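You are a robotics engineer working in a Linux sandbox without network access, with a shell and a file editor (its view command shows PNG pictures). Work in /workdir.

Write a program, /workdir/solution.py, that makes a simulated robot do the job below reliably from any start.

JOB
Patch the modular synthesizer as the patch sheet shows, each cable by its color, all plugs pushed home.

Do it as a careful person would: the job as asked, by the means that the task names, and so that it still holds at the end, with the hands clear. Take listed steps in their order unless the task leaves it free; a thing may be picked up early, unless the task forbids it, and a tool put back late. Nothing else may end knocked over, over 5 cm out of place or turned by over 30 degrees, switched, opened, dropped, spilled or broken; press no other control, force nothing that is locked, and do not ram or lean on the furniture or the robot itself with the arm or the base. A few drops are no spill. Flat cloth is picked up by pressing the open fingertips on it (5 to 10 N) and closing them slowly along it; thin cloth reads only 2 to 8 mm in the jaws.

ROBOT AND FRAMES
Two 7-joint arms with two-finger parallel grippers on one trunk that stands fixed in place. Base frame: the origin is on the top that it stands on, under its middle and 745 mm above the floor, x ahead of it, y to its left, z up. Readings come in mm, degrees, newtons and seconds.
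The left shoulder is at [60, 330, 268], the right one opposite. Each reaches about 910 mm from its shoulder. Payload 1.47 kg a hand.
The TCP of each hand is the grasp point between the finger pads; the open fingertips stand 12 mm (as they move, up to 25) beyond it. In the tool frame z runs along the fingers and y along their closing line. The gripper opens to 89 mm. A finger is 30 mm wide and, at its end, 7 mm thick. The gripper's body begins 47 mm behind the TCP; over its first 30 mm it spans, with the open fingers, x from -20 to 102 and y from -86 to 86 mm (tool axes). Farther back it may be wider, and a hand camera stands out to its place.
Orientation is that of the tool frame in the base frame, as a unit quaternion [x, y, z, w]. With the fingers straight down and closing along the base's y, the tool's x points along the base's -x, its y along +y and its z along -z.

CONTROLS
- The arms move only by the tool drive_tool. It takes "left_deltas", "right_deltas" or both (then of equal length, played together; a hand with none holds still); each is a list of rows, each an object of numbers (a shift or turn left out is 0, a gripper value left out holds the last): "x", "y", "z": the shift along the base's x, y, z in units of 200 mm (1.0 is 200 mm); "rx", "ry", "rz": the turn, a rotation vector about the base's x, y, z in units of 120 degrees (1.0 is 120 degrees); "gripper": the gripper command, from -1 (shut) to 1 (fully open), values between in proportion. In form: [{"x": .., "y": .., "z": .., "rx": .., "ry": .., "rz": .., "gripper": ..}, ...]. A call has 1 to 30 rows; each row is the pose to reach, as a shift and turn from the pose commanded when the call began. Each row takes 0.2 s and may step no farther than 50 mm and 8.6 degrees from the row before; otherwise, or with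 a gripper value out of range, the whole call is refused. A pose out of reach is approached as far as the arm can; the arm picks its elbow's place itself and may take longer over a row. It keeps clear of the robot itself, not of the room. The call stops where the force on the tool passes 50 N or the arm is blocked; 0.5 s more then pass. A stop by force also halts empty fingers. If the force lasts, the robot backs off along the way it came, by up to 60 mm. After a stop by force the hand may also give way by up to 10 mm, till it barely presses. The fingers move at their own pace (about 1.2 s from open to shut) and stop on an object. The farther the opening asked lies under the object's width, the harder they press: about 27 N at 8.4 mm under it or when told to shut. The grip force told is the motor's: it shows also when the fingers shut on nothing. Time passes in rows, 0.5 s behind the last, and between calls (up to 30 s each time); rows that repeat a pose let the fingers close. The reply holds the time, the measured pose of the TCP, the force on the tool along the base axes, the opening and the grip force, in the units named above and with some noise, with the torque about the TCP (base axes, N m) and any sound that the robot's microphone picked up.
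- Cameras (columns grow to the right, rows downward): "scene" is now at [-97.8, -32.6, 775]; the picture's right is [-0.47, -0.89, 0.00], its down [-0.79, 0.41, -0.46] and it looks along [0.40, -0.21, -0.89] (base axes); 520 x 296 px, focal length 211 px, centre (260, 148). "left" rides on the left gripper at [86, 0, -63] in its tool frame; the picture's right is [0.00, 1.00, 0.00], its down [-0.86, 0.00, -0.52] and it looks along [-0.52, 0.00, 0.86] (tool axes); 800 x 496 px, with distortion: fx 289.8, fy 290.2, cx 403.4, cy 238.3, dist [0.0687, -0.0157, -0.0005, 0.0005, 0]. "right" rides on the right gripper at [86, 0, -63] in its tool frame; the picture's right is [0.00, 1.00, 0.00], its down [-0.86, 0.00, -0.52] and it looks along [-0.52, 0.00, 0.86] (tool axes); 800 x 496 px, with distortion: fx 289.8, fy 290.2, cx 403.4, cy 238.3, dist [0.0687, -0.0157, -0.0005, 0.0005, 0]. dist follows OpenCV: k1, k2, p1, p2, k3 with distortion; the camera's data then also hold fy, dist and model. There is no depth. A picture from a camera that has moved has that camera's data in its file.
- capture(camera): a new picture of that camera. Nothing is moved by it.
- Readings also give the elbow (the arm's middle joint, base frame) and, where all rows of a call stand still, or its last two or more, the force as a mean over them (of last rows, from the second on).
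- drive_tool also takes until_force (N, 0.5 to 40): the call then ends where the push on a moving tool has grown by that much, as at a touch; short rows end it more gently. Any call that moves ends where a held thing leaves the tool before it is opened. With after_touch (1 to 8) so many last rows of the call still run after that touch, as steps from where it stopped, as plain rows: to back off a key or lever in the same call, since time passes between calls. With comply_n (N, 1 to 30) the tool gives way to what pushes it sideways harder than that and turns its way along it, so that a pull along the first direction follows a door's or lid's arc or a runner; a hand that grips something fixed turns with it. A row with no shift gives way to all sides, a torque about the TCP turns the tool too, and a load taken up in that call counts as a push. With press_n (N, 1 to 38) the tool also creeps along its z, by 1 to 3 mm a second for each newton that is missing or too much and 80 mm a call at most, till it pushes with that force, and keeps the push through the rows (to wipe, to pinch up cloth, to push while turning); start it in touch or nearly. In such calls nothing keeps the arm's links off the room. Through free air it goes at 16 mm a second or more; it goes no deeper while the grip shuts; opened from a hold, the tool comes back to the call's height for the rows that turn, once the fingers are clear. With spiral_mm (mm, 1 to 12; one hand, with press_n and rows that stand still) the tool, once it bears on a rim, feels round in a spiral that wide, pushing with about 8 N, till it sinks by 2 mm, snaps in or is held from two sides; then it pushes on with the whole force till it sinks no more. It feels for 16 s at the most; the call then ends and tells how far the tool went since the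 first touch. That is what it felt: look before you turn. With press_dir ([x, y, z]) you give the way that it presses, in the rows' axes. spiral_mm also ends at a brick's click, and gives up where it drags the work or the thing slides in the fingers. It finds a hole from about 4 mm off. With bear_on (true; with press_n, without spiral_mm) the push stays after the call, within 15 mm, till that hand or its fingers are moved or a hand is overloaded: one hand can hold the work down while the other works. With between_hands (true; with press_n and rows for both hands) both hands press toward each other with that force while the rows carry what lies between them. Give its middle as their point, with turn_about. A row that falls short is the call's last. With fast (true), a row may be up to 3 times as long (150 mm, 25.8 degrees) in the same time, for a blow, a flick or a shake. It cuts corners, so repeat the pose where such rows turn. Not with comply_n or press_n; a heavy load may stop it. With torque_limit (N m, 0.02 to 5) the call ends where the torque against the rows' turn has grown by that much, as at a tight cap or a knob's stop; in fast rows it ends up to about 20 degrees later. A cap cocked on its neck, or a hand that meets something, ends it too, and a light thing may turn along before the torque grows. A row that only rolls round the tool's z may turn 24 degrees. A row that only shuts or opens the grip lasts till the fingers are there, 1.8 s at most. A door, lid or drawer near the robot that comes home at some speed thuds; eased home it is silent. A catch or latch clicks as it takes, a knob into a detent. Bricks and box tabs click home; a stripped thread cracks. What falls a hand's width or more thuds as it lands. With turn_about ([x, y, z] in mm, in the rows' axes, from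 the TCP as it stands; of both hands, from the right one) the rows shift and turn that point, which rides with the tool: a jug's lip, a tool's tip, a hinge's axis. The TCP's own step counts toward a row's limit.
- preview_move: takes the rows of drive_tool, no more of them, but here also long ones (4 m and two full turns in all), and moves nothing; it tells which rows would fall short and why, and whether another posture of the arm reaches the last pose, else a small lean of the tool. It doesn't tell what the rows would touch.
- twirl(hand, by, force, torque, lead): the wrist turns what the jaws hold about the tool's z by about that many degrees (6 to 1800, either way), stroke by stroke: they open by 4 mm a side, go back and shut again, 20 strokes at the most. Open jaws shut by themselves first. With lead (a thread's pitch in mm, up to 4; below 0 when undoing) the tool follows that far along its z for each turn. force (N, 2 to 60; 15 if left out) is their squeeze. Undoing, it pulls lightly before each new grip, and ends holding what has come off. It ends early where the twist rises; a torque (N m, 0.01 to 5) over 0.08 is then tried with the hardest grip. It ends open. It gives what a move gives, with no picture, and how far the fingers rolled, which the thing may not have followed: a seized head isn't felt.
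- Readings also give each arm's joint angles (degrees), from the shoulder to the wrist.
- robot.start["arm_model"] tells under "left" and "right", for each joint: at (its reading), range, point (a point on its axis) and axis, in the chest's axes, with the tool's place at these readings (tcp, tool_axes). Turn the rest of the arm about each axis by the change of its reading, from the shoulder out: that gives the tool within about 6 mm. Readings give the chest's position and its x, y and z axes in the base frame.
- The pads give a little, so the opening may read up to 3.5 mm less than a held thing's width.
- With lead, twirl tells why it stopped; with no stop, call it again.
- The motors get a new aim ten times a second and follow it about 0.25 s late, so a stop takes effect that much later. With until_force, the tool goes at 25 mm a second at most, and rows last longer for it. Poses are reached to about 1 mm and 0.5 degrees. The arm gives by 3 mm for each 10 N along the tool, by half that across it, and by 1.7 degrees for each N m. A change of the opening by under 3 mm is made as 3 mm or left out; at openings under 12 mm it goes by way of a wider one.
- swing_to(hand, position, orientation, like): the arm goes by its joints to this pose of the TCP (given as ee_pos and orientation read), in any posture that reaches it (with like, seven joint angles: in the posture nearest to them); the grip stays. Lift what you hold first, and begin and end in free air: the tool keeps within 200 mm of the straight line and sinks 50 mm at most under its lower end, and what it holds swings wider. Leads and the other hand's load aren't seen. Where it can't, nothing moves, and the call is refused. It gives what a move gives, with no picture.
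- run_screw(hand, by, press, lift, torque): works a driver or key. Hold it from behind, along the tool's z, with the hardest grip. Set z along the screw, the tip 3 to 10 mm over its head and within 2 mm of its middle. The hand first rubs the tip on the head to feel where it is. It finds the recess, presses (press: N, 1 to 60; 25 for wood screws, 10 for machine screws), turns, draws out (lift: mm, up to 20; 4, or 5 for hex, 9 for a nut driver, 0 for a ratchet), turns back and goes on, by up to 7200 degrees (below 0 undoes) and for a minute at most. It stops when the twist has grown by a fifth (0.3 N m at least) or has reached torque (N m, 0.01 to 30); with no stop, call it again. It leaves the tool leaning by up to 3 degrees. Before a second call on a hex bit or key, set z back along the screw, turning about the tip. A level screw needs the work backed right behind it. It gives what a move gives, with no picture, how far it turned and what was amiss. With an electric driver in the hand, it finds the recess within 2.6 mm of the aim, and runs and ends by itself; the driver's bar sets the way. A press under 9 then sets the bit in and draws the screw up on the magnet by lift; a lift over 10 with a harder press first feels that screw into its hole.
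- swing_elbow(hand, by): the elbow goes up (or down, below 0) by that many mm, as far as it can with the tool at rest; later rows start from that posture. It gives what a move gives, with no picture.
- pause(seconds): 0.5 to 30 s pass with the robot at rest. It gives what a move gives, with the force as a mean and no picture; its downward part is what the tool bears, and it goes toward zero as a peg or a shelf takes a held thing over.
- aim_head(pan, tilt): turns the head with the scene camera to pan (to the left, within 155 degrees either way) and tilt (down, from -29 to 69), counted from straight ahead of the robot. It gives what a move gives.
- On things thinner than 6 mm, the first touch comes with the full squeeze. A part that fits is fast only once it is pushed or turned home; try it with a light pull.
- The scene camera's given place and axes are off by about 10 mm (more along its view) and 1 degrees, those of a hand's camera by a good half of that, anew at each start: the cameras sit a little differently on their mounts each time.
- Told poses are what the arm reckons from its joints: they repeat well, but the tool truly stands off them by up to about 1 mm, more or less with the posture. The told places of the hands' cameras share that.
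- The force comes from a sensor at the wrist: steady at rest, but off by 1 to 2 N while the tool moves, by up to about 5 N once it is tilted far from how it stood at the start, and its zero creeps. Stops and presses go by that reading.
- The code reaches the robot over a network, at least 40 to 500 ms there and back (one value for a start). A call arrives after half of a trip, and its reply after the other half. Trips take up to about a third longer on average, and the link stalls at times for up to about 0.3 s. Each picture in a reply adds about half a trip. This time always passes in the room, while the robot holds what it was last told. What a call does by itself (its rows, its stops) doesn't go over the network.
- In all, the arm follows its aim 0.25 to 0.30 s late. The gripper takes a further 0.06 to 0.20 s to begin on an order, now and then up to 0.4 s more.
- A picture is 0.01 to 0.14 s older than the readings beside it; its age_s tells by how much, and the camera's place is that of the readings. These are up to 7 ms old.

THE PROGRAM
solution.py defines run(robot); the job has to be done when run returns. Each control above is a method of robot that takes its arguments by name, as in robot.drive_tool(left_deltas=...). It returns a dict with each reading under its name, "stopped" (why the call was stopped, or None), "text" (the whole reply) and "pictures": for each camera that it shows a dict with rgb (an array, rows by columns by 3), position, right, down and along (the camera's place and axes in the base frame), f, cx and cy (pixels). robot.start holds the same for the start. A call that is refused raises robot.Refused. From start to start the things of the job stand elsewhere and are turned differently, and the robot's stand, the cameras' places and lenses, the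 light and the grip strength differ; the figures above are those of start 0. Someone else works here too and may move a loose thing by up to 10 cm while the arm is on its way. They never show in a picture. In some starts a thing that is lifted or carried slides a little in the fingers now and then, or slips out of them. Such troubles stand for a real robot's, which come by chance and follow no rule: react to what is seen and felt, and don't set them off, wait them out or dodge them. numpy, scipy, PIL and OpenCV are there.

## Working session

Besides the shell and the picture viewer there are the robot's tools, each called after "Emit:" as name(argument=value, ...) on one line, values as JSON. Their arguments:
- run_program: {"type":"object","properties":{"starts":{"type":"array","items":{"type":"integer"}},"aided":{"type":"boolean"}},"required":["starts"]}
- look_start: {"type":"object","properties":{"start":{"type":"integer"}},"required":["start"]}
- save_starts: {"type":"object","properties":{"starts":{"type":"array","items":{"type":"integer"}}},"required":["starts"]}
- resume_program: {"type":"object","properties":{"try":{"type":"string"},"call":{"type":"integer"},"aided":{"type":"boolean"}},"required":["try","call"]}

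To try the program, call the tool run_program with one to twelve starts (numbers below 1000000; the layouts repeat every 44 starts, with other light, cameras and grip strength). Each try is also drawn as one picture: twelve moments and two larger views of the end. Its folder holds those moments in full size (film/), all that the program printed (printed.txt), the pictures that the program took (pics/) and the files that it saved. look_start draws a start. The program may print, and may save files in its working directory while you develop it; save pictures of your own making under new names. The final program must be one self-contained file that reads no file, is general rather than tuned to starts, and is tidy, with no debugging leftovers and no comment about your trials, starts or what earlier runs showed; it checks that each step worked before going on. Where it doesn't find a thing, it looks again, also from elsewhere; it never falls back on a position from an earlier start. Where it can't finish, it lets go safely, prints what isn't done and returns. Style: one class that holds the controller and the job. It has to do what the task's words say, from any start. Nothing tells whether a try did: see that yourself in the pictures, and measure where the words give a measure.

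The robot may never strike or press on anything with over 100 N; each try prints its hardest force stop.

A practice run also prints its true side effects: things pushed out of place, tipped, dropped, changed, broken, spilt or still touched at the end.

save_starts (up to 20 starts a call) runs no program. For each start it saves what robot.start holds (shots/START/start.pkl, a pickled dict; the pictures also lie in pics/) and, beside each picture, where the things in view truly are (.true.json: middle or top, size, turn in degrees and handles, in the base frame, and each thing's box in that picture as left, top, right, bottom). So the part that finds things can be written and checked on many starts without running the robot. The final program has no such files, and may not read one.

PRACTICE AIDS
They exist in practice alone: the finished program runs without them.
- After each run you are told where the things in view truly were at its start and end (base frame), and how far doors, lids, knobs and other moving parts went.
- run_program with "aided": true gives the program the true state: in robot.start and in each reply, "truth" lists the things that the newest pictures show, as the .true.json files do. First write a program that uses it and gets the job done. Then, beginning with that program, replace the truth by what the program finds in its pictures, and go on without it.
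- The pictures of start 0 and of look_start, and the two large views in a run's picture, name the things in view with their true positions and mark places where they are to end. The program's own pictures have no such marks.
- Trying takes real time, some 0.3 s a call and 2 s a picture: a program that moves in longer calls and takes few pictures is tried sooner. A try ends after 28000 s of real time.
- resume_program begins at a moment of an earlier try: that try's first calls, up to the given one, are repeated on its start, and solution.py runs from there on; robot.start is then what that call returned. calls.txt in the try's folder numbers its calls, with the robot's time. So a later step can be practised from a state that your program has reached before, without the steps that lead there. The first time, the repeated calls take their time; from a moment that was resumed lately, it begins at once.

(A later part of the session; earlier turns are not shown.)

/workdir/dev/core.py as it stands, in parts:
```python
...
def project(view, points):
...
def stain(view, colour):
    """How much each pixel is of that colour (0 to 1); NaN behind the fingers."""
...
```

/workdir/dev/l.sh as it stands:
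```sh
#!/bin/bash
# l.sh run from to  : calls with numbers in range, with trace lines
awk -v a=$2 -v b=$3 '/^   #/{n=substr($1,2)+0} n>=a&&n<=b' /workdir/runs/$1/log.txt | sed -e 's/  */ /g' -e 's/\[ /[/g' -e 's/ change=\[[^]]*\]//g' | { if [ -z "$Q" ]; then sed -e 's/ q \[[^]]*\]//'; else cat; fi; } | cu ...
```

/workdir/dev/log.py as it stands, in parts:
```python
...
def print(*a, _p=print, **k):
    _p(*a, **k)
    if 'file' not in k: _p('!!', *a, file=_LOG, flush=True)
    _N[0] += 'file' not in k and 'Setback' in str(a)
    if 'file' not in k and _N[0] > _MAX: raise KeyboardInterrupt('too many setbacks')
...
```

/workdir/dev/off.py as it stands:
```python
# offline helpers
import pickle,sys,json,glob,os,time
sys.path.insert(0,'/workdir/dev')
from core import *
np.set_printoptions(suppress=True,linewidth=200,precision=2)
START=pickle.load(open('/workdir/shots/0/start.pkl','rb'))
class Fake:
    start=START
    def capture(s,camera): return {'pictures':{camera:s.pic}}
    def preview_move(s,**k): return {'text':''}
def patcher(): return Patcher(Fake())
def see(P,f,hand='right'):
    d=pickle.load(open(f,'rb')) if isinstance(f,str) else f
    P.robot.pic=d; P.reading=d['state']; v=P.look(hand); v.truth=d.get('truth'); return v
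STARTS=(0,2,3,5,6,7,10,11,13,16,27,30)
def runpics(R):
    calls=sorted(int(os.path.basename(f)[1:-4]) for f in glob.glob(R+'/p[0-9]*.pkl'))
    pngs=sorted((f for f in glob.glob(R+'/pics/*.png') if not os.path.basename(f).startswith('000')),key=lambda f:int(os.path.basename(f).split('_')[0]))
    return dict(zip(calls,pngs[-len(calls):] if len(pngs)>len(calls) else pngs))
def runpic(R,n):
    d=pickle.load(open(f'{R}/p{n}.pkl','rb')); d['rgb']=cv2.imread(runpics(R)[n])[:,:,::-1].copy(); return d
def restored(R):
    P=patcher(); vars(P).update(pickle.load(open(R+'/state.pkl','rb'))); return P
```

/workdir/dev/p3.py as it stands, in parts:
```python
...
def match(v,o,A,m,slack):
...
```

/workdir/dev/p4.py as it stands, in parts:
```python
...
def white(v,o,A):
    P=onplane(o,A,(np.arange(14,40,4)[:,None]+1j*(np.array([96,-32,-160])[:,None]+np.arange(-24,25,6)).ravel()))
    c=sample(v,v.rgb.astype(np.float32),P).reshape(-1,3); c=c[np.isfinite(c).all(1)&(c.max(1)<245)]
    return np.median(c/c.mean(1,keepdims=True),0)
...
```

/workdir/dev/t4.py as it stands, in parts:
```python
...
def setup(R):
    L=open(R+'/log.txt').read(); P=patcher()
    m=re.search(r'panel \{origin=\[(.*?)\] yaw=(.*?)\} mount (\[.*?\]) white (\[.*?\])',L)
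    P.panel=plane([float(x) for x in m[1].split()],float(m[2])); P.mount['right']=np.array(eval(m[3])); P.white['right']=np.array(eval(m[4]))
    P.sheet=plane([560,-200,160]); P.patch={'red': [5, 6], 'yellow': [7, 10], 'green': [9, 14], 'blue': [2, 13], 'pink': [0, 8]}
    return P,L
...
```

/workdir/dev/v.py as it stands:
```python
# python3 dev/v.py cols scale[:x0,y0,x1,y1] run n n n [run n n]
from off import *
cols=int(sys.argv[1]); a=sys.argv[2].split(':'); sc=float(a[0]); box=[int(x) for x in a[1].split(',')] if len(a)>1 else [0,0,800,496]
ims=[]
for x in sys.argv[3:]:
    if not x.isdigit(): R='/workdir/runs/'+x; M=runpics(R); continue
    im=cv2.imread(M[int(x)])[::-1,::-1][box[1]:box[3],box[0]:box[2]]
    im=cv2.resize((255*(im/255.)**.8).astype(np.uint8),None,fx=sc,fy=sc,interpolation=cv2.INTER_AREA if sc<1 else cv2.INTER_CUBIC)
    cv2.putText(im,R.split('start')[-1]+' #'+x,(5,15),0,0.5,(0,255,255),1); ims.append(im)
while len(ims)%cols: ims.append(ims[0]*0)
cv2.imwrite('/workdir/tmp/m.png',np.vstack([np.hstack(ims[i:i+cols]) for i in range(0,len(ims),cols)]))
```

```bash
cd /workdir && dev/l.sh 020_start11 467 590 | grep -v PIC | cut -c1-150
```

```text
 #467 t936 r4 [282.6 -382.3 99.7] [17.4 48.5 -0.1] F [0.3 0.6 0.2] o 9.6 
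 #468 t939 r19 [282.7 -382.4 91.3] [17.3 48.4 -0.2] F [0.7 0.3 0.1] o 9.6 {'until_force': 5.0} STOP 10 the force on the tool changed by as much as was
 #469 t950 r3 [280.1 -382.2 86. ] [15.2 48.9 -0.6] F [1.1 -0.2 1.3] o 9.6 {'press_n': 7, 'press_dir': [0, 0, -1], 'spiral_mm': 3.5} STOP 3 it sank and
 #470 t951 r1 [280.1 -382. 86.1] [15.2 48.9 -1.1] F [2.5 -5. -0.1] o 9.6 
 #471 t952 r1 [280.7 -383.1 86.2] [15.5 49. -0.2] F [-0.3 3.5 1.4] o 9.6 
 #472 t953 r1 [280.6 -383. 86.3] [15.2 48.8 -0.7] F [0.5 1. 0.9] o 9.6 
< set_pin True
 #473 t954 r1 [279.8 -382.7 86. ] [15.2 48.8 -0.7] F [0.2 0.4 0.7] o 19.2 
> push_home (7)
 #474 t956 r5 [270.6 -384.3 112.9] [18.1 28. 0.4] F [0.1 0.4 0.6] o 19.5 {'until_force': 6} 
 #475 t958 r1 [270.9 -384.3 112.8] [18.1 28. 0.4] F [0.2 0.5 0.3] o 6.1 
 #476 t959 r1 [271. -384.3 112.8] [18.1 28.1 0.4] F [-0.4 0.7 3.3] o 6.1 
 #477 t960 r1 [271.9 -385. 112.6] [18.1 28.1 0.4] F [-0.4 1.5 8.6] o 6.1 
 #478 t961 r1 [271.9 -384.8 111.6] [17.9 28.2 0.1] F [-0.7 0.1 13.3] o 6.1 
 #479 t962 r1 [272.1 -384.2 111. ] [17.9 28.2 -0. ] F [-0.1 -0.9 15.1] o 6.1 
 #480 t963 r1 [272. -383.9 109.6] [17.9 28.2 0.1] F [0.2 -0.2 18.2] o 6.1 
 #481 t964 r1 [272.1 -383.9 109.5] [17.5 28.2 -0.4] F [0.7 0.3 23.9] o 6.1 
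 #482 t965 r1 [272.4 -384.4 109.3] [17.3 28.1 -0.5] F [1.1 0.6 28.2] o 6.1 
 #483 t966 r1 [272.1 -384.6 109.4] [17.3 28.1 -0.5] F [2.3 0.9 30.4] o 6.1 
 #484 t967 r1 [271.6 -384.6 107. ] [17.3 28. -0.6] F [3. 0.3 30.9] o 6.4 
 #485 t968 r1 [271.3 -384.4 105.3] [17.3 28. -0.6] F [2.6 0.1 31.1] o 6.7 
 #486 t970 r1 [271.2 -384.5 103.6] [17.3 28.1 -0.5] F [2.2 0.6 31.2] o 7.2 
 #487 t970 r1 [272.6 -384.4 102.8] [17.3 28. -0.6] F [1.9 -0.1 35.4] o 7.7 
 #488 t972 r1 [273. -384.5 102.4] [17.5 27.9 -0.6] F [1.8 0.8 40.7] o 7.7 
 #489 t973 r1 [273.1 -384.7 102.4] [17.5 27.9 -0.6] F [1.4 0.5 43.3] o 7.7 
 #490 t974 r1 [272.7 -384.2 102.6] [17.5 27.7 -0.7] F [2.4 -4.7 17.2] o 7.7 
 #491 t976 r1 [272.6 -384.5 103. ] [17.6 27.7 -0.6] F [0.1 0.7 0.7] o 19.5 
 #492 t978 r4 [278.1 -378.8 148.1] [17.9 28. -0.2] F [0.5 0.1 0.3] o 19.5 
 #493 t979 r3 [284.3 -387.5 149.1] [2.3 35.2 0.1] F [0.1 0.3 0.4] o 19.5 
 fit {colour=yellow front=[259.3 -390. 57.7] axis=[-0.0, 0.001, -1.0] views=1 quality=0.14273551}
 #495 t981 r1 [282.4 -359.2 150.2] [2.6 34.8 -0.3] F [-0.2 0.6 0.5] o 19.5 
 fit {colour=yellow front=[259.3 -389.5 58.6] axis=[0.001, -0.002, -1.0] views=1 quality=0.21477345}
 #497 t983 r2 [286.2 -416.3 150.1] [2.6 35. 0.4] F [0.4 0.6 0.2] o 19.5 
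 fit {colour=yellow front=[259.3 -390.1 58. ] axis=[0.0, 0.001, -1.0] views=1 quality=0.2485345}
< is_seated False
 truth [([259.0, -390.0, 68.0], 117.0, 2), ([263.0, -486.0, 71.0], 86.0, 1)]
!! Setback: the plug in FILTER OUT isn't home.
> release ()
 #499 t984 r1 [286.3 -415.8 149.9] [2.7 35.1 0.3] F [0.2 0.7 0.3] o 19.5 
 #500 t986 r1 [285.7 -416.2 184.8] [2.7 34.9 0.3] F [0.1 0.6 0.6] o 19.5 
> advance (yellow)
> push_home (10)
 #501 t987 r1 [285.9 -416.3 184.6] [2.7 35.1 0.3] F [0.3 0.8 0.7] o 24.3 
 #502 t988 r4 [297.1 -483.1 157.8] [2.6 28.1 -0.1] F [-0.4 0.4 0.3] o 24.3 
 #503 t991 r5 [298. -482.8 113.7] [2.6 28.1 -0.2] F [0.1 0.9 0.6] o 24.3 {'until_force': 6} 
 #504 t993 r4 [275. -483.8 113. ] [2.9 27.7 0.2] F [0.3 0.6 0.5] o 24.3 {'until_force': 6} 
 #505 t994 r1 [275.3 -483.7 113. ] [2.9 27.6 0.4] F [0.4 1.1 0.8] o 6.1 
 #506 t996 r1 [275.9 -484. 112.9] [2.9 27.8 0.2] F [-0.9 1.4 6. ] o 6.1 
 #507 t997 r1 [276.8 -484.1 112.6] [2.8 27.7 -0. ] F [-0.6 0.6 9.8] o 6.1 
 #508 t998 r1 [276.5 -484.1 111.7] [2.8 27.5 -0. ] F [0.6 0.7 12.8] o 6.1 
 #509 t999 r1 [276.6 -483.7 111.1] [2.7 27.5 -0.2] F [1.3 0.1 15.4] o 6.1 
 #510 t1000 r1 [274.9 -483.8 108.3] [2.8 27.5 -0.1] F [0.9 0.4 13.7] o 6.1 snap
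 #511 t1001 r1 [275.1 -484. 107. ] [2.8 27.7 -0.1] F [0. 0.9 15.8] o 6.1 
 #512 t1002 r1 [276. -484.2 106.8] [2.7 27.8 -0.2] F [-1.2 -0.3 20.4] o 6.1 
 #513 t1003 r1 [276.1 -484.3 106.8] [2.8 27.7 -0.3] F [-0.6 -0.8 25.1] o 6.1 
 #514 t1004 r1 [276.3 -484.4 106.4] [2.6 27.7 -0.4] F [-1.1 -1.5 29. ] o 6.1 
 #515 t1005 r1 [276.2 -484. 106.5] [2.7 27.6 -0.4] F [-0.5 -4. 12.4] o 6.1 
 #516 t1007 r1 [276.2 -483.9 106.6] [2.7 27.6 -0.4] F [0. 0.6 1. ] o 18.9 
 #517 t1009 r4 [285. -480.1 154.1] [3. 27.6 0.4] F [0.1 0.7 0.8] o 18.9 
 #518 t1010 r1 [289.8 -483.4 149.6] [2.6 35.1 -0.4] F [0. 0.8 0.9] o 18.9 
 fit {colour=yellow front=[263.7 -483.3 55.5] axis=[0.0, -0.006, -1.0] views=1 quality=0.89903975}
< is_seated True
 truth [([259.0, -390.0, 68.0], 117.0, 2), ([263.0, -485.0, 65.0], 88.0, 1)]
> advance (yellow)
> push_home (7)
 #520 t1012 r1 [289.9 -483.5 149.8] [2.6 35.1 -0.5] F [-0.2 0.9 1.2] o 24.0 
 #521 t1013 r5 [290.8 -378.7 157.8] [17.6 28. 0.2] F [0.2 0.5 1. ] o 24.0 
 #522 t1016 r5 [291.6 -378.3 112.7] [17.5 27.9 0.3] F [0.1 0.4 0.8] o 24.0 {'until_force': 6} 
 #523 t1018 r4 [270.1 -385.9 112.8] [17.8 28.3 -0.2] F [0.3 0.7 0.4] o 24.0 {'until_force': 6} 
 #524 t1020 r1 [270.4 -385.5 112.7] [17.8 28. -0.6] F [0.6 0.7 0.7] o 5.6 
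 #525 t1021 r1 [270.8 -385.3 112.6] [17.5 28.2 -0.6] F [-1.2 0.9 6.7] o 5.6 
 #526 t1022 r1 [271. -385.3 112.5] [17.5 28.3 -0.6] F [-2.4 0.8 10.2] o 5.6 
 #527 t1023 r1 [271.1 -385.3 112.5] [17.7 28.2 -0.6] F [-2.2 1.5 15.1] o 5.6 
 #528 t1024 r1 [271.2 -385.4 112.5] [17.6 28.2 -0.7] F [-1.6 1.5 19.8] o 5.6 
 #529 t1025 r1 [271.3 -385.7 112.4] [17.6 28.1 -0.8] F [-0.9 1.7 24.6] o 5.6 
 #530 t1026 r1 [271.2 -385.2 112.2] [17.5 28. -1. ] F [-0.5 -0.2 29.1] o 5.6 
 #531 t1027 r1 [271.6 -385.6 112.3] [17.7 27.9 -1. ] F [0. 1.8 34.1] o 5.6 
 #532 t1028 r1 [271.6 -385.3 112.2] [17.5 27.8 -1.3] F [0.3 0.4 38.8] o 5.6 
 #533 t1029 r1 [268.4 -385.6 107. ] [17.5 27.8 -1.1] F [1.6 0.8 31. ] o 6.7 
 #534 t1030 r1 [268.5 -385.2 104.8] [17.5 27.8 -1.1] F [1. -0.7 31.4] o 7.2 
 #535 t1031 r1 [270.1 -385. 103.9] [17.5 27.9 -1.1] F [0.7 0.3 33.2] o 7.7 
 #536 t1032 r1 [270.8 -385. 103.8] [17.5 27.9 -1.1] F [-0.2 0.8 39. ] o 7.7 
 #537 t1033 r1 [271. -385.2 103.5] [17.5 27.9 -1.1] F [-0.4 1.2 44.6] o 7.7 
 #538 t1035 r1 [270.4 -384.9 103.9] [17.6 27.6 -1.1] F [3.7 -1. 12.8] o 7.7 
 #539 t1036 r1 [270.4 -384.9 104.2] [17.6 27.5 -1. ] F [0.2 0.8 0.8] o 19.5 
 #540 t1038 r4 [276.7 -380.9 150.5] [18. 27.9 -0.3] F [-0.1 0.7 0.7] o 19.5 
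 #541 t1040 r3 [284.4 -388. 149.8] [2.2 35.1 -0.1] F [-0.2 1. 0.7] o 19.5 
 fit {colour=yellow front=[259.3 -390.1 58.1] axis=[-0.0, 0.0, -1.0] views=1 quality=0.14930835}
 #543 t1041 r1 [283.3 -358.6 149.3] [2.8 35. -0.3] F [-0.1 1. 1.1] o 19.5 
 fit {colour=yellow front=[259.3 -389. 58.4] axis=[0.001, -0.004, -1.0] views=1 quality=0.2754353}
 #545 t1043 r2 [285.1 -415.5 150.1] [2.5 35.4 0.3] F [0. 0.6 1.1] o 19.5 
 fit {colour=yellow front=[259.3 -390.1 57.4] axis=[0.0, 0.001, -1.0] views=1 quality=0.2645105}
< is_seated False
 truth [([259.0, -390.0, 68.0], 119.0, 2), ([263.0, -486.0, 65.0], 88.0, 0)]
!! Setback: the plug in FILTER OUT isn't home.
> release ()
 #547 t1045 r1 [285. -415.4 150.5] [2.5 35.3 0.2] F [0. 0.7 0.7] o 19.5 
 #548 t1046 r1 [285.2 -415.4 184.9] [2.4 35.2 0. ] F [-0.2 1. 0.8] o 19.5 
> advance (yellow)
> draw_out (7)
 #549 t1047 r1 [285. -415.2 184.5] [2.4 35.2 0. ] F [0. 0.9 1.3] o 24.3 
 #550 t1050 r10 [285. -411.8 137.9] [-41.9 28. -0.1] F [0.1 0.5 1.4] o 24.3 
 #551 t1053 r5 [283.6 -411.3 93. ] [-42.4 28. -0.2] F [-0.3 0.6 0.9] o 24.3 {'until_force': 6} 
 #552 t1055 r4 [268.2 -396.6 92.8] [-42.6 28. 0.4] F [0.1 0.4 0.8] o 24.3 {'until_force': 6} 
 #553 t1056 r1 [267.8 -397. 92.7] [-42.8 28.1 0.2] F [-2.1 -1.1 0.8] o 9.6 
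 #554 t1059 r8 [268.3 -396.9 122.8] [-42.7 27.9 0.4] F [-0.2 0.5 0.8] o 9.6 
> note_empty (7)
> plug_in (7)
 #555 t1062 r9 [277. -404.6 157.3] [17.8 18.2 -0.3] F [0.3 1. 0.6] o 9.6 
 #557 t1063 r1 [274.3 -395.9 146.1] [17.8 11.8 -0. ] F [-0.1 0.4 1. ] o 9.6 
 #559 t1065 r2 [268.4 -378.5 136.1] [17.8 23.9 0.4] F [0.5 0.9 0.6] o 9.6 
 #561 t1066 r1 [271. -386.3 125.6] [17.4 30.1 -0.3] F [0.1 0.8 0.7] o 9.6 
< see_held {colour=yellow front=[258.5 -390.4 90.4] axis=[-0.032, -0.015, -0.999] quality=0.9205971} raw lean 1 y -1.5
 truth [([259.0, -390.0, 101.0], 177.0, 1), ([263.0, -486.0, 65.0], 89.0, 0)]
< aim [259.1 -387.9 54.8]
< cover (0, 0)
> set_pin (7, [270.4 -391.5 90.5 -12.4 28.1 0. ], 0)
 #563 t1069 r5 [269.9 -391.5 108.5] [-12.6 27.8 0.1] F [0.2 0.6 0.8] o 9.6 
 #564 t1072 r19 [270.3 -391.7 100. ] [-12.6 28.4 -0.2] F [-0.2 0.5 0.4] o 9.6 {'until_force': 5.0} STOP 10 the force on the tool changed by as much as
 #565 t1080 r3 [270.9 -392.9 94. ] [-11.1 29.6 0.5] F [-1. 1.9 1.7] o 9.6 {'press_n': 7, 'press_dir': [0, 0, -1], 'spiral_mm': 3.5} STOP 3 it sank and
 #566 t1081 r1 [271.3 -392. 94.1] [-11.2 29.6 0.1] F [-1.6 -3.1 1.6] o 9.6 
 #567 t1082 r1 [271.1 -393.1 94. ] [-10.8 29.7 0.9] F [0.5 6.5 1.2] o 9.6 
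 #568 t1084 r1 [271.1 -392.9 94. ] [-11. 29.6 0.5] F [0.1 1.7 1.2] o 9.6 
< set_pin True
 #569 t1085 r1 [271.1 -392.9 93.9] [-11. 29.6 0.5] F [-0.1 0.6 0.7] o 19.2 
> push_home (7)
 #570 t1087 r4 [270.5 -385.3 113.2] [17.7 28.3 -0.1] F [0.2 0.6 1. ] o 19.2 {'until_force': 6} 
 #571 t1088 r1 [270.6 -385.2 113.1] [17.7 28.3 -0.1] F [-0.2 0.9 1. ] o 6.1 
 #572 t1089 r1 [271.2 -385. 112.8] [17.7 28.4 -0. ] F [-1.3 0.8 6.7] o 6.1 
 #573 t1090 r1 [271.5 -385.1 112.8] [17.7 28.4 -0. ] F [-1.4 1.2 12. ] o 6.1 
 #574 t1091 r1 [271.6 -385.4 112. ] [17.6 28.3 -0.2] F [-0.4 1.6 15.7] o 6.1 
 #575 t1092 r1 [271.5 -385.1 111.5] [17.5 28.3 -0.3] F [-0.3 0. 18.8] o 6.1 
 #576 t1093 r1 [270. -384.9 107.8] [17.6 28.1 -0.3] F [1.1 0.3 13.8] o 6.1 snap
 #577 t1094 r1 [270.5 -385.2 107.7] [17.6 28.4 -0.3] F [-1.2 0.7 19.9] o 6.1 
 #578 t1096 r1 [270.6 -385.3 107.5] [17.6 28.3 -0.3] F [-2.7 -0.7 26.4] o 6.1 
 #579 t1097 r1 [270.6 -385.2 107.3] [17.6 28.2 -0.5] F [-2.1 -2.2 28.7] o 6.1 
 #580 t1098 r1 [271.1 -385.1 105.8] [17.6 28. -0.4] F [-0.8 0.2 29.6] o 6.4 
 #581 t1099 r1 [270.8 -384.9 105.8] [17.6 27.9 -0.4] F [0.8 -2.7 11.3] o 6.4 
 #582 t1101 r1 [270.8 -384.9 105.9] [17.6 27.9 -0.4] F [0.2 0.3 0.9] o 18.9 
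 #583 t1102 r4 [279.3 -380.5 154.4] [17.6 27.8 -0.4] F [0.1 0.2 0.6] o 18.9 
 #584 t1104 r3 [284.6 -387.4 150. ] [2.7 35.2 0.1] F [0.1 0.5 1.1] o 18.9 
 fit {colour=yellow front=[259.3 -388.7 54.5] axis=[-0.0, 0.003, -1.0] views=1 quality=0.21754265}
 #586 t1105 r1 [282.4 -359.5 149.7] [2.7 35.2 0.1] F [0. 0.8 1.1] o 18.9 
 fit {colour=yellow front=[259.3 -389.4 54.5] axis=[-0.002, 0.005, -1.0] views=1 quality=0.17036876}
 #588 t1107 r2 [286.1 -415.4 149.6] [2.6 35.1 0.2] F [0.1 0.1 0.9] o 18.9 
 fit {colour=yellow front=[259.3 -388.8 55.1] axis=[-0.0, 0.002, -1.0] views=1 quality=0.25959066}
< is_seated True
 truth [([259.0, -389.0, 65.0], 146.0, 1), ([263.0, -486.0, 65.0], 90.0, 0)]
> advance (pink)
 #590 t1110 r7 [308.4 -589.2 270.3] [0.1 -0.1 -0.2] F [0.2 1. 0.6] o 18.9 
```

```bash
cd /workdir && dev/l.sh 020_start15 395 600 | grep -v "^ *#" | cut -c1-260; dev/l.sh 020_start15 440 470 | grep PIC
```

```text
 fit {colour=yellow front=[254.7 -441.1 55.3] axis=[-0.0, 0.003, -1.0] views=1 quality=0.94482434}
< is_seated True
 truth [([258.0, -344.0, 65.0], -61.0, 0), ([255.0, -440.0, 65.0], 99.0, 1)]
> advance (pink)
< overview 
 seen {'red': 14, 'yellow': -106, 'green': 386, 'blue': 44, 'pink': 257}
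< plan_station {tip=-39.0+342.0j way=1.0+0.0j floor=9.00 jack=0 cost=2.00}
< pick_out ({colour=pink front=[200.4 -49.9 14. ] axis=[-1.0, 0.031, -0.0] views=3 quality=0.9252469}, {colour=pink front=[201.4 -15.9 14. ] axis=[-0.999, 0.037, 0.0] views=3 quality=0.9006167})
 truth [([212.0, -15.0, 14.0], -92.0, 90), ([211.0, -49.0, 14.0], -92.0, 90)]
> take ({colour=pink front=[201.4 -15.9 14. ] axis=[-0.999, 0.037, 0.0] views=3 quality=0.9006167}, (30, 30, 0, False, 3.00))
 fit {colour=pink front=[200.9 -16.2 14. ] axis=[-1.0, 0.028, 0.0] views=1 quality=0.9660846}
 fit {colour=pink front=[235.2 -17.1 14. ] axis=[1.0, -0.027, 0.0] views=1 quality=0.8083739}
 held {colour=pink front=[-4.4 -0. 37.3] axis=[0.5, -0.0, 0.866]}
> lay_out ([200.4 -49.9 14. ], {tip=-39.0+342.0j way=1.0+0.0j floor=9.00 jack=0 cost=2.00})
> plug_in (0)
< see_held {colour=pink front=[264.9 -119.3 94.2] axis=[-0.0, 0.008, -1.0] quality=0.80969715} raw lean 0 y 1.2
 truth [([265.0, -119.0, 105.0], 99.0, 1), ([242.0, 23.0, 14.0], 67.0, 90)]
< aim [264. -121.4 54.8]
< cover (1, 0)
> set_pin (0, [286.5 -120.8 84.1 -1.7 30. 0. ], 0)
< set_pin True
> advance (pink)
< pick_out ()
 truth [([264.0, -121.0, 74.0], 98.0, 2), ([241.0, 22.0, 14.0], 67.0, 90)]
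< pick_out ()
 truth [([264.0, -121.0, 74.0], 98.0, 2), ([241.0, 22.0, 14.0], 67.0, 90)]
< pick_out ()
 truth [([264.0, -121.0, 74.0], 98.0, 2), ([241.0, 22.0, 14.0], 67.0, 90)]
> move_aside (pink, (), 0)
< overview 
 seen {'red': 14, 'yellow': -106, 'green': 386, 'blue': 50, 'pink': 182}
< plan_station {tip=-12.0+336.0j way=1.0+0.0j floor=9.00 jack=0 cost=3.74}
< move_aside False
< overview 
 seen {'red': 14, 'yellow': -106, 'green': 389, 'blue': 44, 'pink': 182}
< plan_station {tip=-12.0+336.0j way=1.0+0.0j floor=9.00 jack=0 cost=3.74}
> draw_out (0)
> note_empty (0)
> lay_out ([275.5 -124. 122.6 -16.5 28.1 -0.1], {tip=-12.0+336.0j way=1.0+0.0j floor=9.00 jack=0 cost=3.74})
> plug_in (0)
< see_held {colour=pink front=[263.9 -119. 96.6] axis=[-0.032, 0.009, -0.999] quality=0.94228923} raw lean -0 y 1.0
 truth [([264.0, -119.0, 106.0], 113.0, 1), ([283.0, 11.0, 14.0], 45.0, 90)]
< aim [263.7 -121.3 54.8]
< cover (0, 0)
> set_pin (0, [275.7 -120.5 83.5 -1.7 28.1 0. ], 0)
< set_pin True
> advance (pink)
< pick_out ()
 truth [([264.0, -120.0, 74.0], 113.0, 3), ([282.0, 10.0, 14.0], 45.0, 90)]
< pick_out ()
 truth [([264.0, -120.0, 74.0], 113.0, 3), ([282.0, 10.0, 14.0], 45.0, 90)]
< pick_out ()
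 truth [([264.0, -120.0, 74.0], 113.0, 3), ([282.0, 10.0, 14.0], 45.0, 90)]
> move_aside (pink, (), 0)
< overview 
 seen {'red': 14, 'yellow': -106, 'green': 386, 'blue': 44, 'pink': 155}
< plan_station {tip=-39.0+318.0j way=1.0+0.0j floor=9.00 jack=0 cost=18.20}
< move_aside False
< overview 
 seen {'red': 14, 'yellow': -109, 'green': 386, 'blue': 44, 'pink': 158}
< plan_station {tip=-39.0+318.0j way=1.0+0.0j floor=9.00 jack=0 cost=18.20}
> draw_out (0)
> note_empty (0)
> lay_out ([275.2 -123.2 123.4 -16.7 28.2 -0. ], {tip=-39.0+318.0j way=1.0+0.0j floor=9.00 jack=0 cost=18.20})
> plug_in (0)
< see_held {colour=pink front=[264.2 -118.8 96.9] axis=[-0.026, 0.003, -1.0] quality=0.91290164} raw lean 1 y 1.2
 truth [([264.0, -119.0, 106.0], 128.0, 1), ([266.0, -7.0, 14.0], 61.0, 90)]
< aim [263.8 -121.1 54.8]
< cover (0, 0)
> set_pin (0, [275.6 -120.2 83.8 -1.7 28.2 0. ], 0)
< set_pin True
> advance (pink)
< pick_out ({colour=pink front=[256. -4.1 14. ] axis=[-0.87, 0.492, -0.0] views=3 quality=0.8264329})
 truth [([264.0, -120.0, 74.0], 128.0, 3), ([265.0, -8.0, 14.0], 61.0, 90)]
> take ({colour=pink front=[256. -4.1 14. ] axis=[-0.87, 0.492, -0.0] views=3 quality=0.8264329}, (40, 29, 0, False, 3.00))
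 fit {colour=pink front=[255.6 -3.9 14. ] axis=[-0.872, 0.489, -0.0] views=1 quality=0.8974009}
 fit {colour=pink front=[285.8 -20.5 14. ] axis=[0.882, -0.472, 0.0] views=1 quality=0.7563237}
 held {colour=pink front=[0.3 0. 37.3] axis=[0.645, 0.0, 0.764]}
> carry (8, 0)
> plug_in (8)
< see_held {colour=pink front=[262.2 -376.7 89.6] axis=[0.178, -0.013, -0.984] quality=0.91426444} raw lean -1 y 1.9
 truth [([261.0, -377.0, 99.0], -114.0, 11)]
< aim [256.3 -377.2 54.8]
< cover (0, 0)
> set_pin (8, [280.2 -376.7 83.3 -1.7 40.2 0. ], 0)
< set_pin True
> push_home (8)
 #446 PIC 91 right
 #448 PIC 92 right
 #450 PIC 93 right
 #452 PIC 94 right
 #454 PIC 95 right
 #456 PIC 96 right
 #458 PIC 97 right
 #460 PIC 98 right
 #462 PIC 99 right
 #464 PIC 100 right
 #466 PIC 101 right
 #468 PIC 102 right
 #470 PIC 103 right
```

```bash
cd /workdir && dev/l.sh 020_start15 436 462 | grep -E "PIC|advance|pick" | cut -c1-80; python3 dev/v.py 2 1.2 020_start15 446 448 450 452
```

```text
> advance (pink)
 #446 PIC 91 right
 #448 PIC 92 right
 #450 PIC 93 right
< pick_out ()
 #452 PIC 94 right
 #454 PIC 95 right
 #456 PIC 96 right
< pick_out ()
 #458 PIC 97 right
 #460 PIC 98 right
 #462 PIC 99 right
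< pick_out ()
```

View /workdir/tmp/m.png

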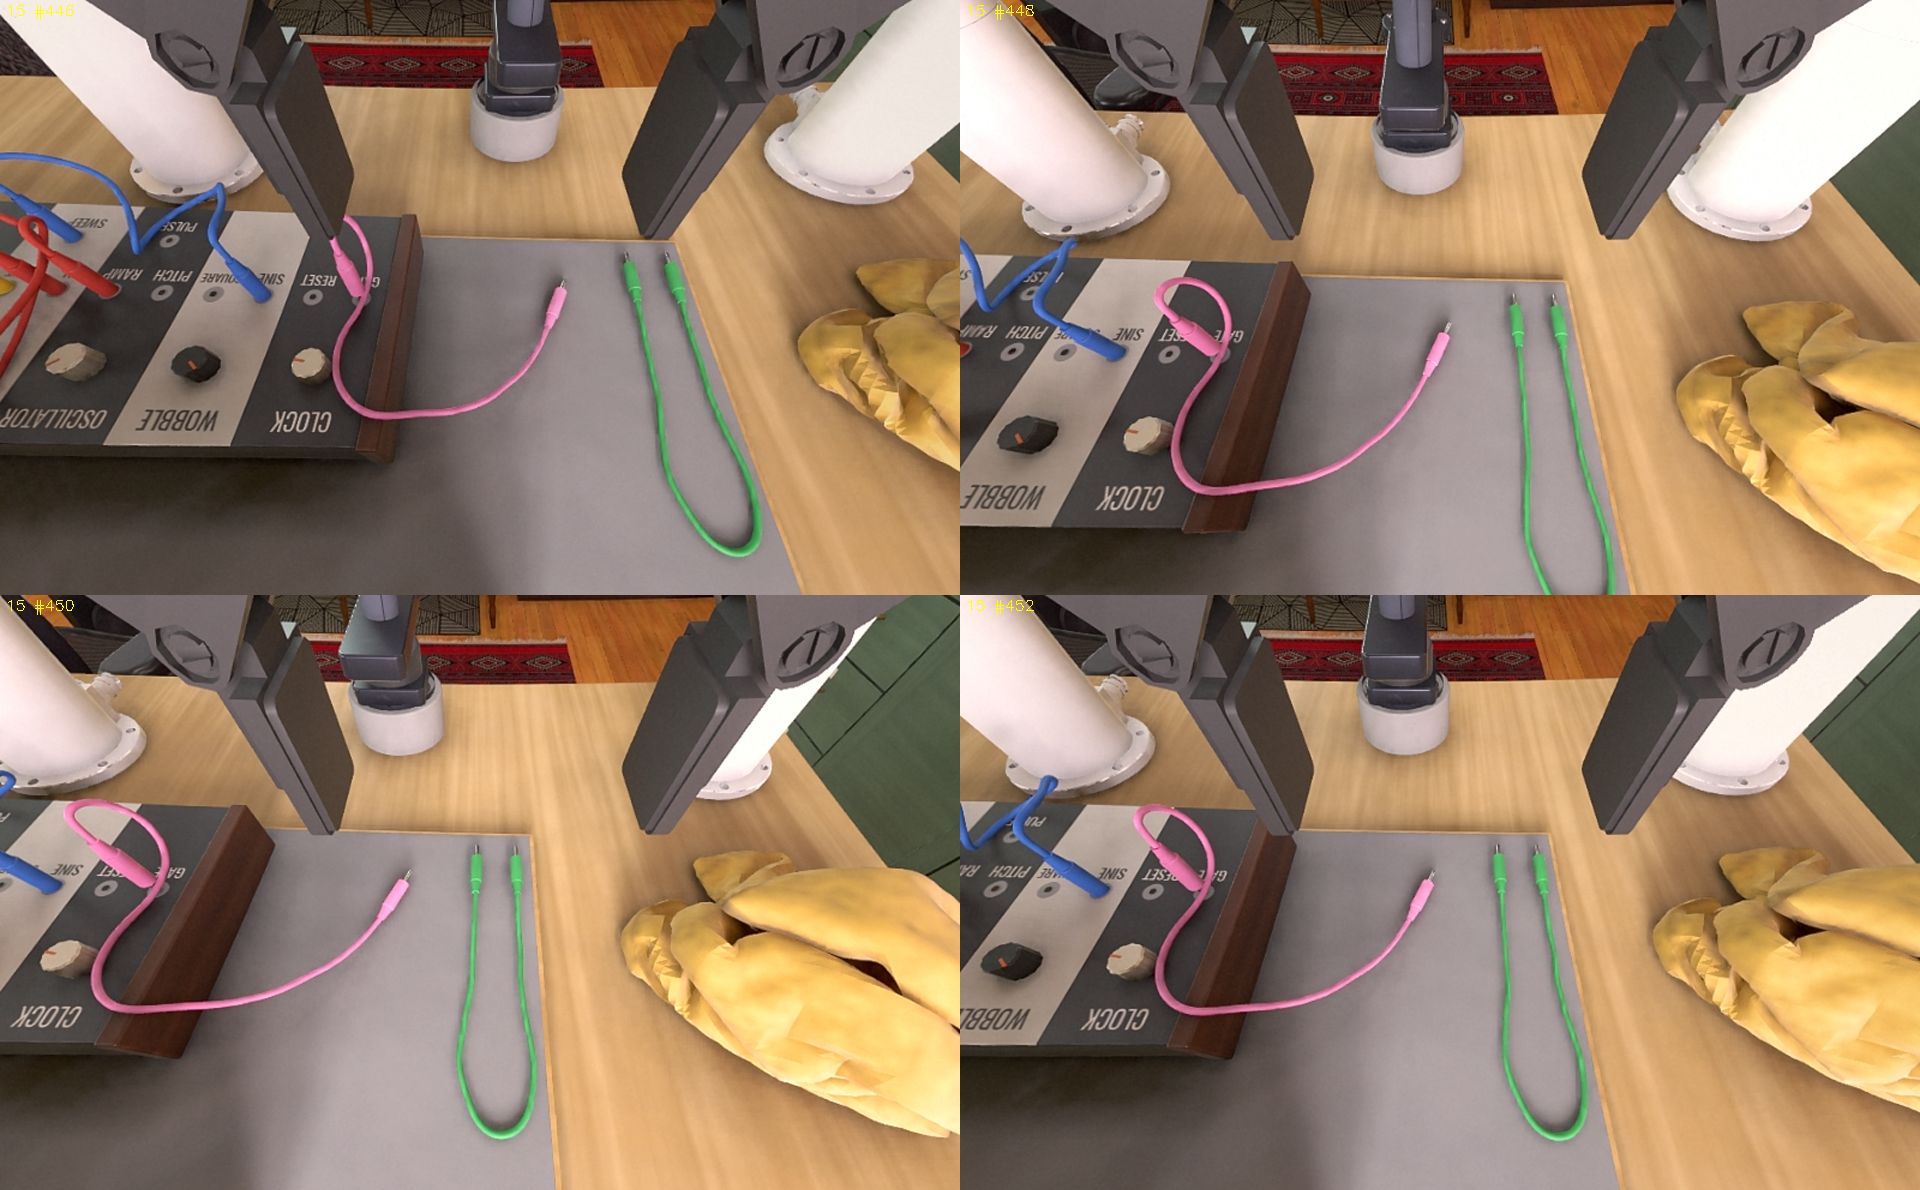

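```bash
cd /workdir/dev && cat > t17.py <<'EOF'
# colour statistics at true lying plugs, over all runs: hue, sat, value, stain
from t4 import *
import ast
out=[]
for R in sorted(glob.glob('/workdir/runs/01[5-8]_*')+glob.glob('/workdir/runs/02*')):
    try: P,L=setup(R)
    except Exception: continue
    L=L.split('\n'); M=runpics(R); pics=[]; colour=None; plugged={}
    for i,l in enumerate(L):
        m=re.match(r'   #(\d+) PIC',l)
        if m: pics.append(int(m[1]))
        if l.startswith('> advance'): colour=l[11:-1]
        if l.startswith('< pick_out') and L[i+1].startswith('  truth'):
            T=ast.literal_eval(L[i+1][8:])
            out.append(dict(R=R,ns=pics[-3:],files=[M[n] for n in pics[-3:]],colour=colour,T=T,found=l.count('{')))
pickle.dump(out,open('/workdir/tmp/picks.pkl','wb')); print(len(out))
for o in out:
    loose=[t for t in o['T'] if t[2]>30]
    if o['found']!=len(loose): print(o['R'][14:],o['ns'],o['colour'],o['found'],o['T'])
EOF
python3 -W ignore t17.py; cat > t18.py <<'EOF'
from t4 import *
R='/workdir/runs/020_start15'; P,L=setup(R); print(P.white['right'])
vs=[see(P,runpic(R,n)) for n in (446,448,450)]
for v in vs:
    t=[t for t in v.truth if t['name']=='pink synth plug' and t['tilt']>30][0]
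    x,y=project(v,np.array(t['centre'])).round().astype(int)
    b=cv2.GaussianBlur(v.rgb / v.white.astype(np.float32), (0, 0), 0.6); hsv=cv2.cvtColor(b,cv2.COLOR_RGB2HSV)
    print(v.rgb[y,x-5:x+6].astype(int).tolist()); print(hsv[y,x-5:x+6].astype(float).round(2).tolist()); print(stain(v,'pink')[y,x-6:x+7])
EOF
python3 -W ignore t18.py
```

```text
289
015_start0 [266, 268, 270] green 0 [([216.0, -609.0, 14.0], 71.0, 90), ([213.0, -596.0, 25.0], 122.0, 54)]
015_start0 [272, 274, 276] green 0 [([216.0, -609.0, 14.0], 71.0, 90), ([213.0, -596.0, 25.0], 122.0, 54)]
015_start0 [284, 286, 288] green 0 [([216.0, -609.0, 14.0], 71.0, 90), ([213.0, -596.0, 25.0], 122.0, 54)]
015_start0 [290, 292, 294] green 1 [([216.0, -609.0, 14.0], 71.0, 90), ([213.0, -596.0, 25.0], 122.0, 54)]
015_start0 [296, 298, 300] green 0 [([216.0, -609.0, 14.0], 71.0, 90), ([213.0, -596.0, 25.0], 122.0, 54)]
015_start0 [302, 304, 306] green 0 [([216.0, -609.0, 14.0], 71.0, 90), ([213.0, -596.0, 25.0], 122.0, 54)]
015_start0 [308, 310, 312] green 0 [([216.0, -609.0, 14.0], 71.0, 90)]
015_start0 [314, 316, 318] green 0 [([216.0, -609.0, 14.0], 71.0, 90)]
015_start0 [320, 322, 325] green 0 [([216.0, -609.0, 14.0], 71.0, 90)]
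015_start0 [336, 338, 340] green 0 [([216.0, -609.0, 14.0], 71.0, 90), ([213.0, -596.0, 25.0], 122.0, 54)]
015_start0 [342, 344, 346] green 0 [([216.0, -609.0, 14.0], 71.0, 90), ([213.0, -596.0, 25.0], 122.0, 54)]
015_start0 [348, 350, 352] green 0 [([216.0, -609.0, 14.0], 71.0, 90), ([213.0, -596.0, 25.0], 122.0, 54)]
015_start0 [354, 356, 358] green 0 [([216.0, -609.0, 14.0], 71.0, 90), ([213.0, -596.0, 25.0], 122.0, 54)]
015_start0 [360, 362, 364] green 0 [([216.0, -609.0, 14.0], 71.0, 90)]
015_start0 [366, 368, 370] green 0 [([216.0, -609.0, 14.0], 71.0, 90)]
015_start0 [372, 374, 376] green 0 [([216.0, -609.0, 14.0], 71.0, 90)]
015_start0 [387, 389, 391] green 0 [([216.0, -609.0, 14.0], 71.0, 90), ([213.0, -596.0, 25.0], 122.0, 54)]
015_start0 [393, 395, 397] green 0 [([216.0, -609.0, 14.0], 71.0, 90), ([213.0, -596.0, 25.0], 122.0, 54)]
015_start0 [399, 401, 403] green 0 [([216.0, -609.0, 14.0], 71.0, 90), ([213.0, -596.0, 25.0], 122.0, 54)]
015_start0 [405, 407, 409] green 0 [([216.0, -609.0, 14.0], 71.0, 90), ([213.0, -596.0, 25.0], 122.0, 54)]
015_start0 [411, 413, 415] green 0 [([216.0, -609.0, 14.0], 71.0, 90)]
015_start0 [417, 419, 421] green 0 [([216.0, -609.0, 14.0], 71.0, 90)]
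015_start0 [423, 425, 427] green 0 [([216.0, -609.0, 14.0], 71.0, 90)]
015_start0 [438, 440, 442] green 0 [([216.0, -609.0, 14.0], 71.0, 90), ([213.0, -596.0, 25.0], 122.0, 54)]
015_start0 [444, 446, 448] green 0 [([216.0, -609.0, 14.0], 71.0, 90), ([213.0, -596.0, 25.0], 122.0, 54)]
015_start0 [450, 452, 454] green 0 [([216.0, -609.0, 14.0], 71.0, 90), ([213.0, -596.0, 25.0], 122.0, 54)]
015_start0 [456, 458, 460] green 0 [([216.0, -609.0, 14.0], 71.0, 90), ([213.0, -596.0, 25.0], 122.0, 54)]
015_start0 [462, 464, 466] green 0 [([216.0, -609.0, 14.0], 71.0, 90)]
015_start0 [468, 470, 472] green 0 [([216.0, -609.0, 14.0], 71.0, 90)]
015_start0 [474, 476, 478] green 0 [([216.0, -609.0, 14.0], 71.0, 90)]
015_start0 [489, 491, 493] green 1 [([216.0, -609.0, 14.0], 71.0, 90), ([213.0, -596.0, 25.0], 122.0, 54)]
015_start2 [289, 291, 293] green 1 [([184.0, -619.0, 14.0], 62.0, 90), ([182.0, -597.0, 19.0], 119.0, 69)]
015_start2 [301, 303, 305] green 1 [([184.0, -619.0, 14.0], 62.0, 90), ([182.0, -597.0, 19.0], 119.0, 69)]
015_start2 [307, 309, 311] green 1 [([184.0, -619.0, 14.0], 62.0, 90), ([182.0, -597.0, 19.0], 119.0, 69)]
015_start2 [374, 376, 378] green 1 [([237.0, -412.0, 61.0], -12.0, 100), ([297.0, -260.0, 59.0], 123.0, 90)]
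015_start2 [394, 396, 398] green 0 [([237.0, -412.0, 61.0], -12.0, 100), ([297.0, -260.0, 59.0], 123.0, 90)]
015_start2 [400, 402, 404] green 1 [([237.0, -412.0, 61.0], -12.0, 100), ([297.0, -260.0, 59.0], 123.0, 90)]
015_start2 [420, 422, 424] green 0 [([237.0, -412.0, 61.0], -12.0, 100), ([297.0, -260.0, 59.0], 123.0, 90)]
015_start2 [426, 428, 430] green 1 [([237.0, -412.0, 61.0], -12.0, 100), ([297.0, -260.0, 59.0], 123.0, 90)]
015_start2 [446, 448, 450] green 0 [([236.0, -412.0, 61.0], -12.0, 100), ([297.0, -260.0, 59.0], 123.0, 90)]
015_start2 [452, 454, 456] green 1 [([236.0, -412.0, 61.0], -12.0, 100), ([297.0, -260.0, 59.0], 123.0, 90)]
015_start2 [472, 474, 476] green 0 [([237.0, -412.0, 61.0], -9.0, 100), ([297.0, -260.0, 59.0], 123.0, 90)]
015_start2 [478, 480, 482] green 1 [([237.0, -412.0, 61.0], -9.0, 100), ([297.0, -260.0, 59.0], 123.0, 90)]
015_start3 [343, 345, 347] green 2 [([205.0, -612.0, 14.0], 116.0, 90), ([210.0, -469.0, 71.0], 98.0, 1)]
015_start3 [435, 437, 439] green 0 [([316.0, -531.0, 14.0], 61.0, 90), ([210.0, -469.0, 71.0], 102.0, 1)]
015_start3 [441, 443, 445] green 2 [([316.0, -531.0, 14.0], 61.0, 90), ([210.0, -469.0, 71.0], 102.0, 1)]
015_start3 [538, 540, 542] green 2 [([210.0, -470.0, 70.0], -170.0, 2), ([339.0, -607.0, 14.0], -51.0, 91)]
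015_start3 [582, 584, 586] yellow 1 [([196.0, -554.0, 14.0], -91.0, 90), ([195.0, -587.0, 14.0], -92.0, 90)]
015_start3 [606, 608, 610] yellow 1 [([196.0, -554.0, 14.0], -92.0, 90), ([195.0, -587.0, 14.0], -93.0, 90)]
015_start5 [538, 540, 542] yellow 1 [([333.0, -558.0, 14.0], 150.0, 90), ([268.0, -434.0, 59.0], 79.0, 90)]
017_start9 [386, 388, 390] green, None 1 [([234.0, -589.0, 14.0], 117.0, 90), ([195.0, -471.0, 59.0], 62.0, 87)]
018_start1 [426, 428, 430] green, None 1 [([189.0, -458.0, 59.0], 86.0, 90), ([207.0, -616.0, 14.0], -30.0, 90)]
018_start1 [483, 485, 487] green, None 0 [([120.0, -446.0, 7.0], 55.0, 81), ([244.0, -411.0, 65.0], 117.0, 0)]
018_start1 [489, 491, 493] green, None 0 [([120.0, -446.0, 7.0], 55.0, 81), ([244.0, -411.0, 65.0], 117.0, 0)]
018_start1 [495, 497, 499] green, None 0 [([120.0, -446.0, 7.0], 55.0, 81), ([244.0, -411.0, 65.0], 117.0, 0)]
018_start6 [658, 660, 662] green, None 0 [([219.0, -435.0, 59.0], 36.0, 90), ([206.0, -461.0, 69.0], 51.0, 0)]
018_start6 [664, 666, 668] green, None 0 [([219.0, -435.0, 59.0], 36.0, 90), ([206.0, -461.0, 69.0], 51.0, 0)]
020_start11 [428, 430, 432] yellow 0 [([239.0, -634.0, 15.0], -10.0, 85), ([263.0, -486.0, 71.0], 85.0, 0)]
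020_start11 [434, 436, 438] yellow 0 [([239.0, -634.0, 15.0], -10.0, 85), ([263.0, -486.0, 71.0], 85.0, 0)]
020_start15 [446, 448, 450] pink 0 [([264.0, -121.0, 74.0], 98.0, 2), ([241.0, 22.0, 14.0], 67.0, 90)]
020_start15 [452, 454, 456] pink 0 [([264.0, -121.0, 74.0], 98.0, 2), ([241.0, 22.0, 14.0], 67.0, 90)]
020_start15 [458, 460, 462] pink 0 [([264.0, -121.0, 74.0], 98.0, 2), ([241.0, 22.0, 14.0], 67.0, 90)]
020_start15 [504, 506, 508] pink 0 [([264.0, -120.0, 74.0], 113.0, 3), ([282.0, 10.0, 14.0], 45.0, 90)]
020_start15 [510, 512, 514] pink 0 [([264.0, -120.0, 74.0], 113.0, 3), ([282.0, 10.0, 14.0], 45.0, 90)]
020_start15 [516, 518, 520] pink 0 [([264.0, -120.0, 74.0], 113.0, 3), ([282.0, 10.0, 14.0], 45.0, 90)]
[1.14 0.98 0.87]
[[122, 87, 100], [174, 112, 140], [234, 146, 191], [245, 145, 196], [246, 141, 195], [245, 138, 190], [243, 132, 183], [238, 127, 177], [224, 113, 160], [211, 107, 148], [205, 109, 146]]
[[280.08, 0.23, 124.57], [288.58, 0.29, 162.06], [289.23, 0.32, 208.97], [291.78, 0.34, 223.47], [294.12, 0.36, 223.16], [297.33, 0.36, 218.02], [301.47, 0.37, 212.63], [304.63, 0.38, 207.42], [308.66, 0.4, 196.72], [310.95, 0.4, 186.39], [310.74, 0.38, 177.21]]
[0.   0.   0.21 0.63 0.71 0.75 0.76 0.78 0.84 0.91 0.92 0.84 0.59]
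[[208, 135, 172], [253, 164, 216], [255, 163, 223], [255, 158, 221], [255, 156, 218], [255, 150, 210], [255, 143, 201], [254, 137, 194], [250, 131, 183], [240, 128, 174], [220, 127, 164]]
[[283.98, 0.3, 194.27], [280.81, 0.33, 239.57], [279.37, 0.35, 253.51], [280.79, 0.36, 253.0], [283.36, 0.36, 248.87], [288.33, 0.37, 240.84], [294.33, 0.37, 231.56], [300.03, 0.37, 222.21], [305.32, 0.38, 218.21], [307.13, 0.37, 208.57], [305.85, 0.34, 183.97]]
[0.01 0.31 0.66 0.73 0.77 0.78 0.79 0.79 0.8  0.85 0.81 0.56 0.31]
[[223, 148, 187], [253, 162, 216], [255, 163, 223], [255, 165, 227], [255, 166, 227], [255, 163, 223], [255, 159, 220], [255, 155, 215], [255, 153, 211], [255, 149, 204], [250, 147, 196]]
[[282.93, 0.31, 202.57], [280.46, 0.33, 242.06], [278.3, 0.35, 255.06], [276.48, 0.35, 259.61], [276.29, 0.35, 259.88], [278.25, 0.35, 256.43], [280.87, 0.36, 252.36], [284.04, 0.36, 247.22], [287.4, 0.36, 241.65], [291.51, 0.35, 234.09], [294.06, 0.33, 224.28]]
[0.08 0.41 0.67 0.73 0.65 0.61 0.75 0.76 0.76 0.75 0.73 0.67 0.35]
```

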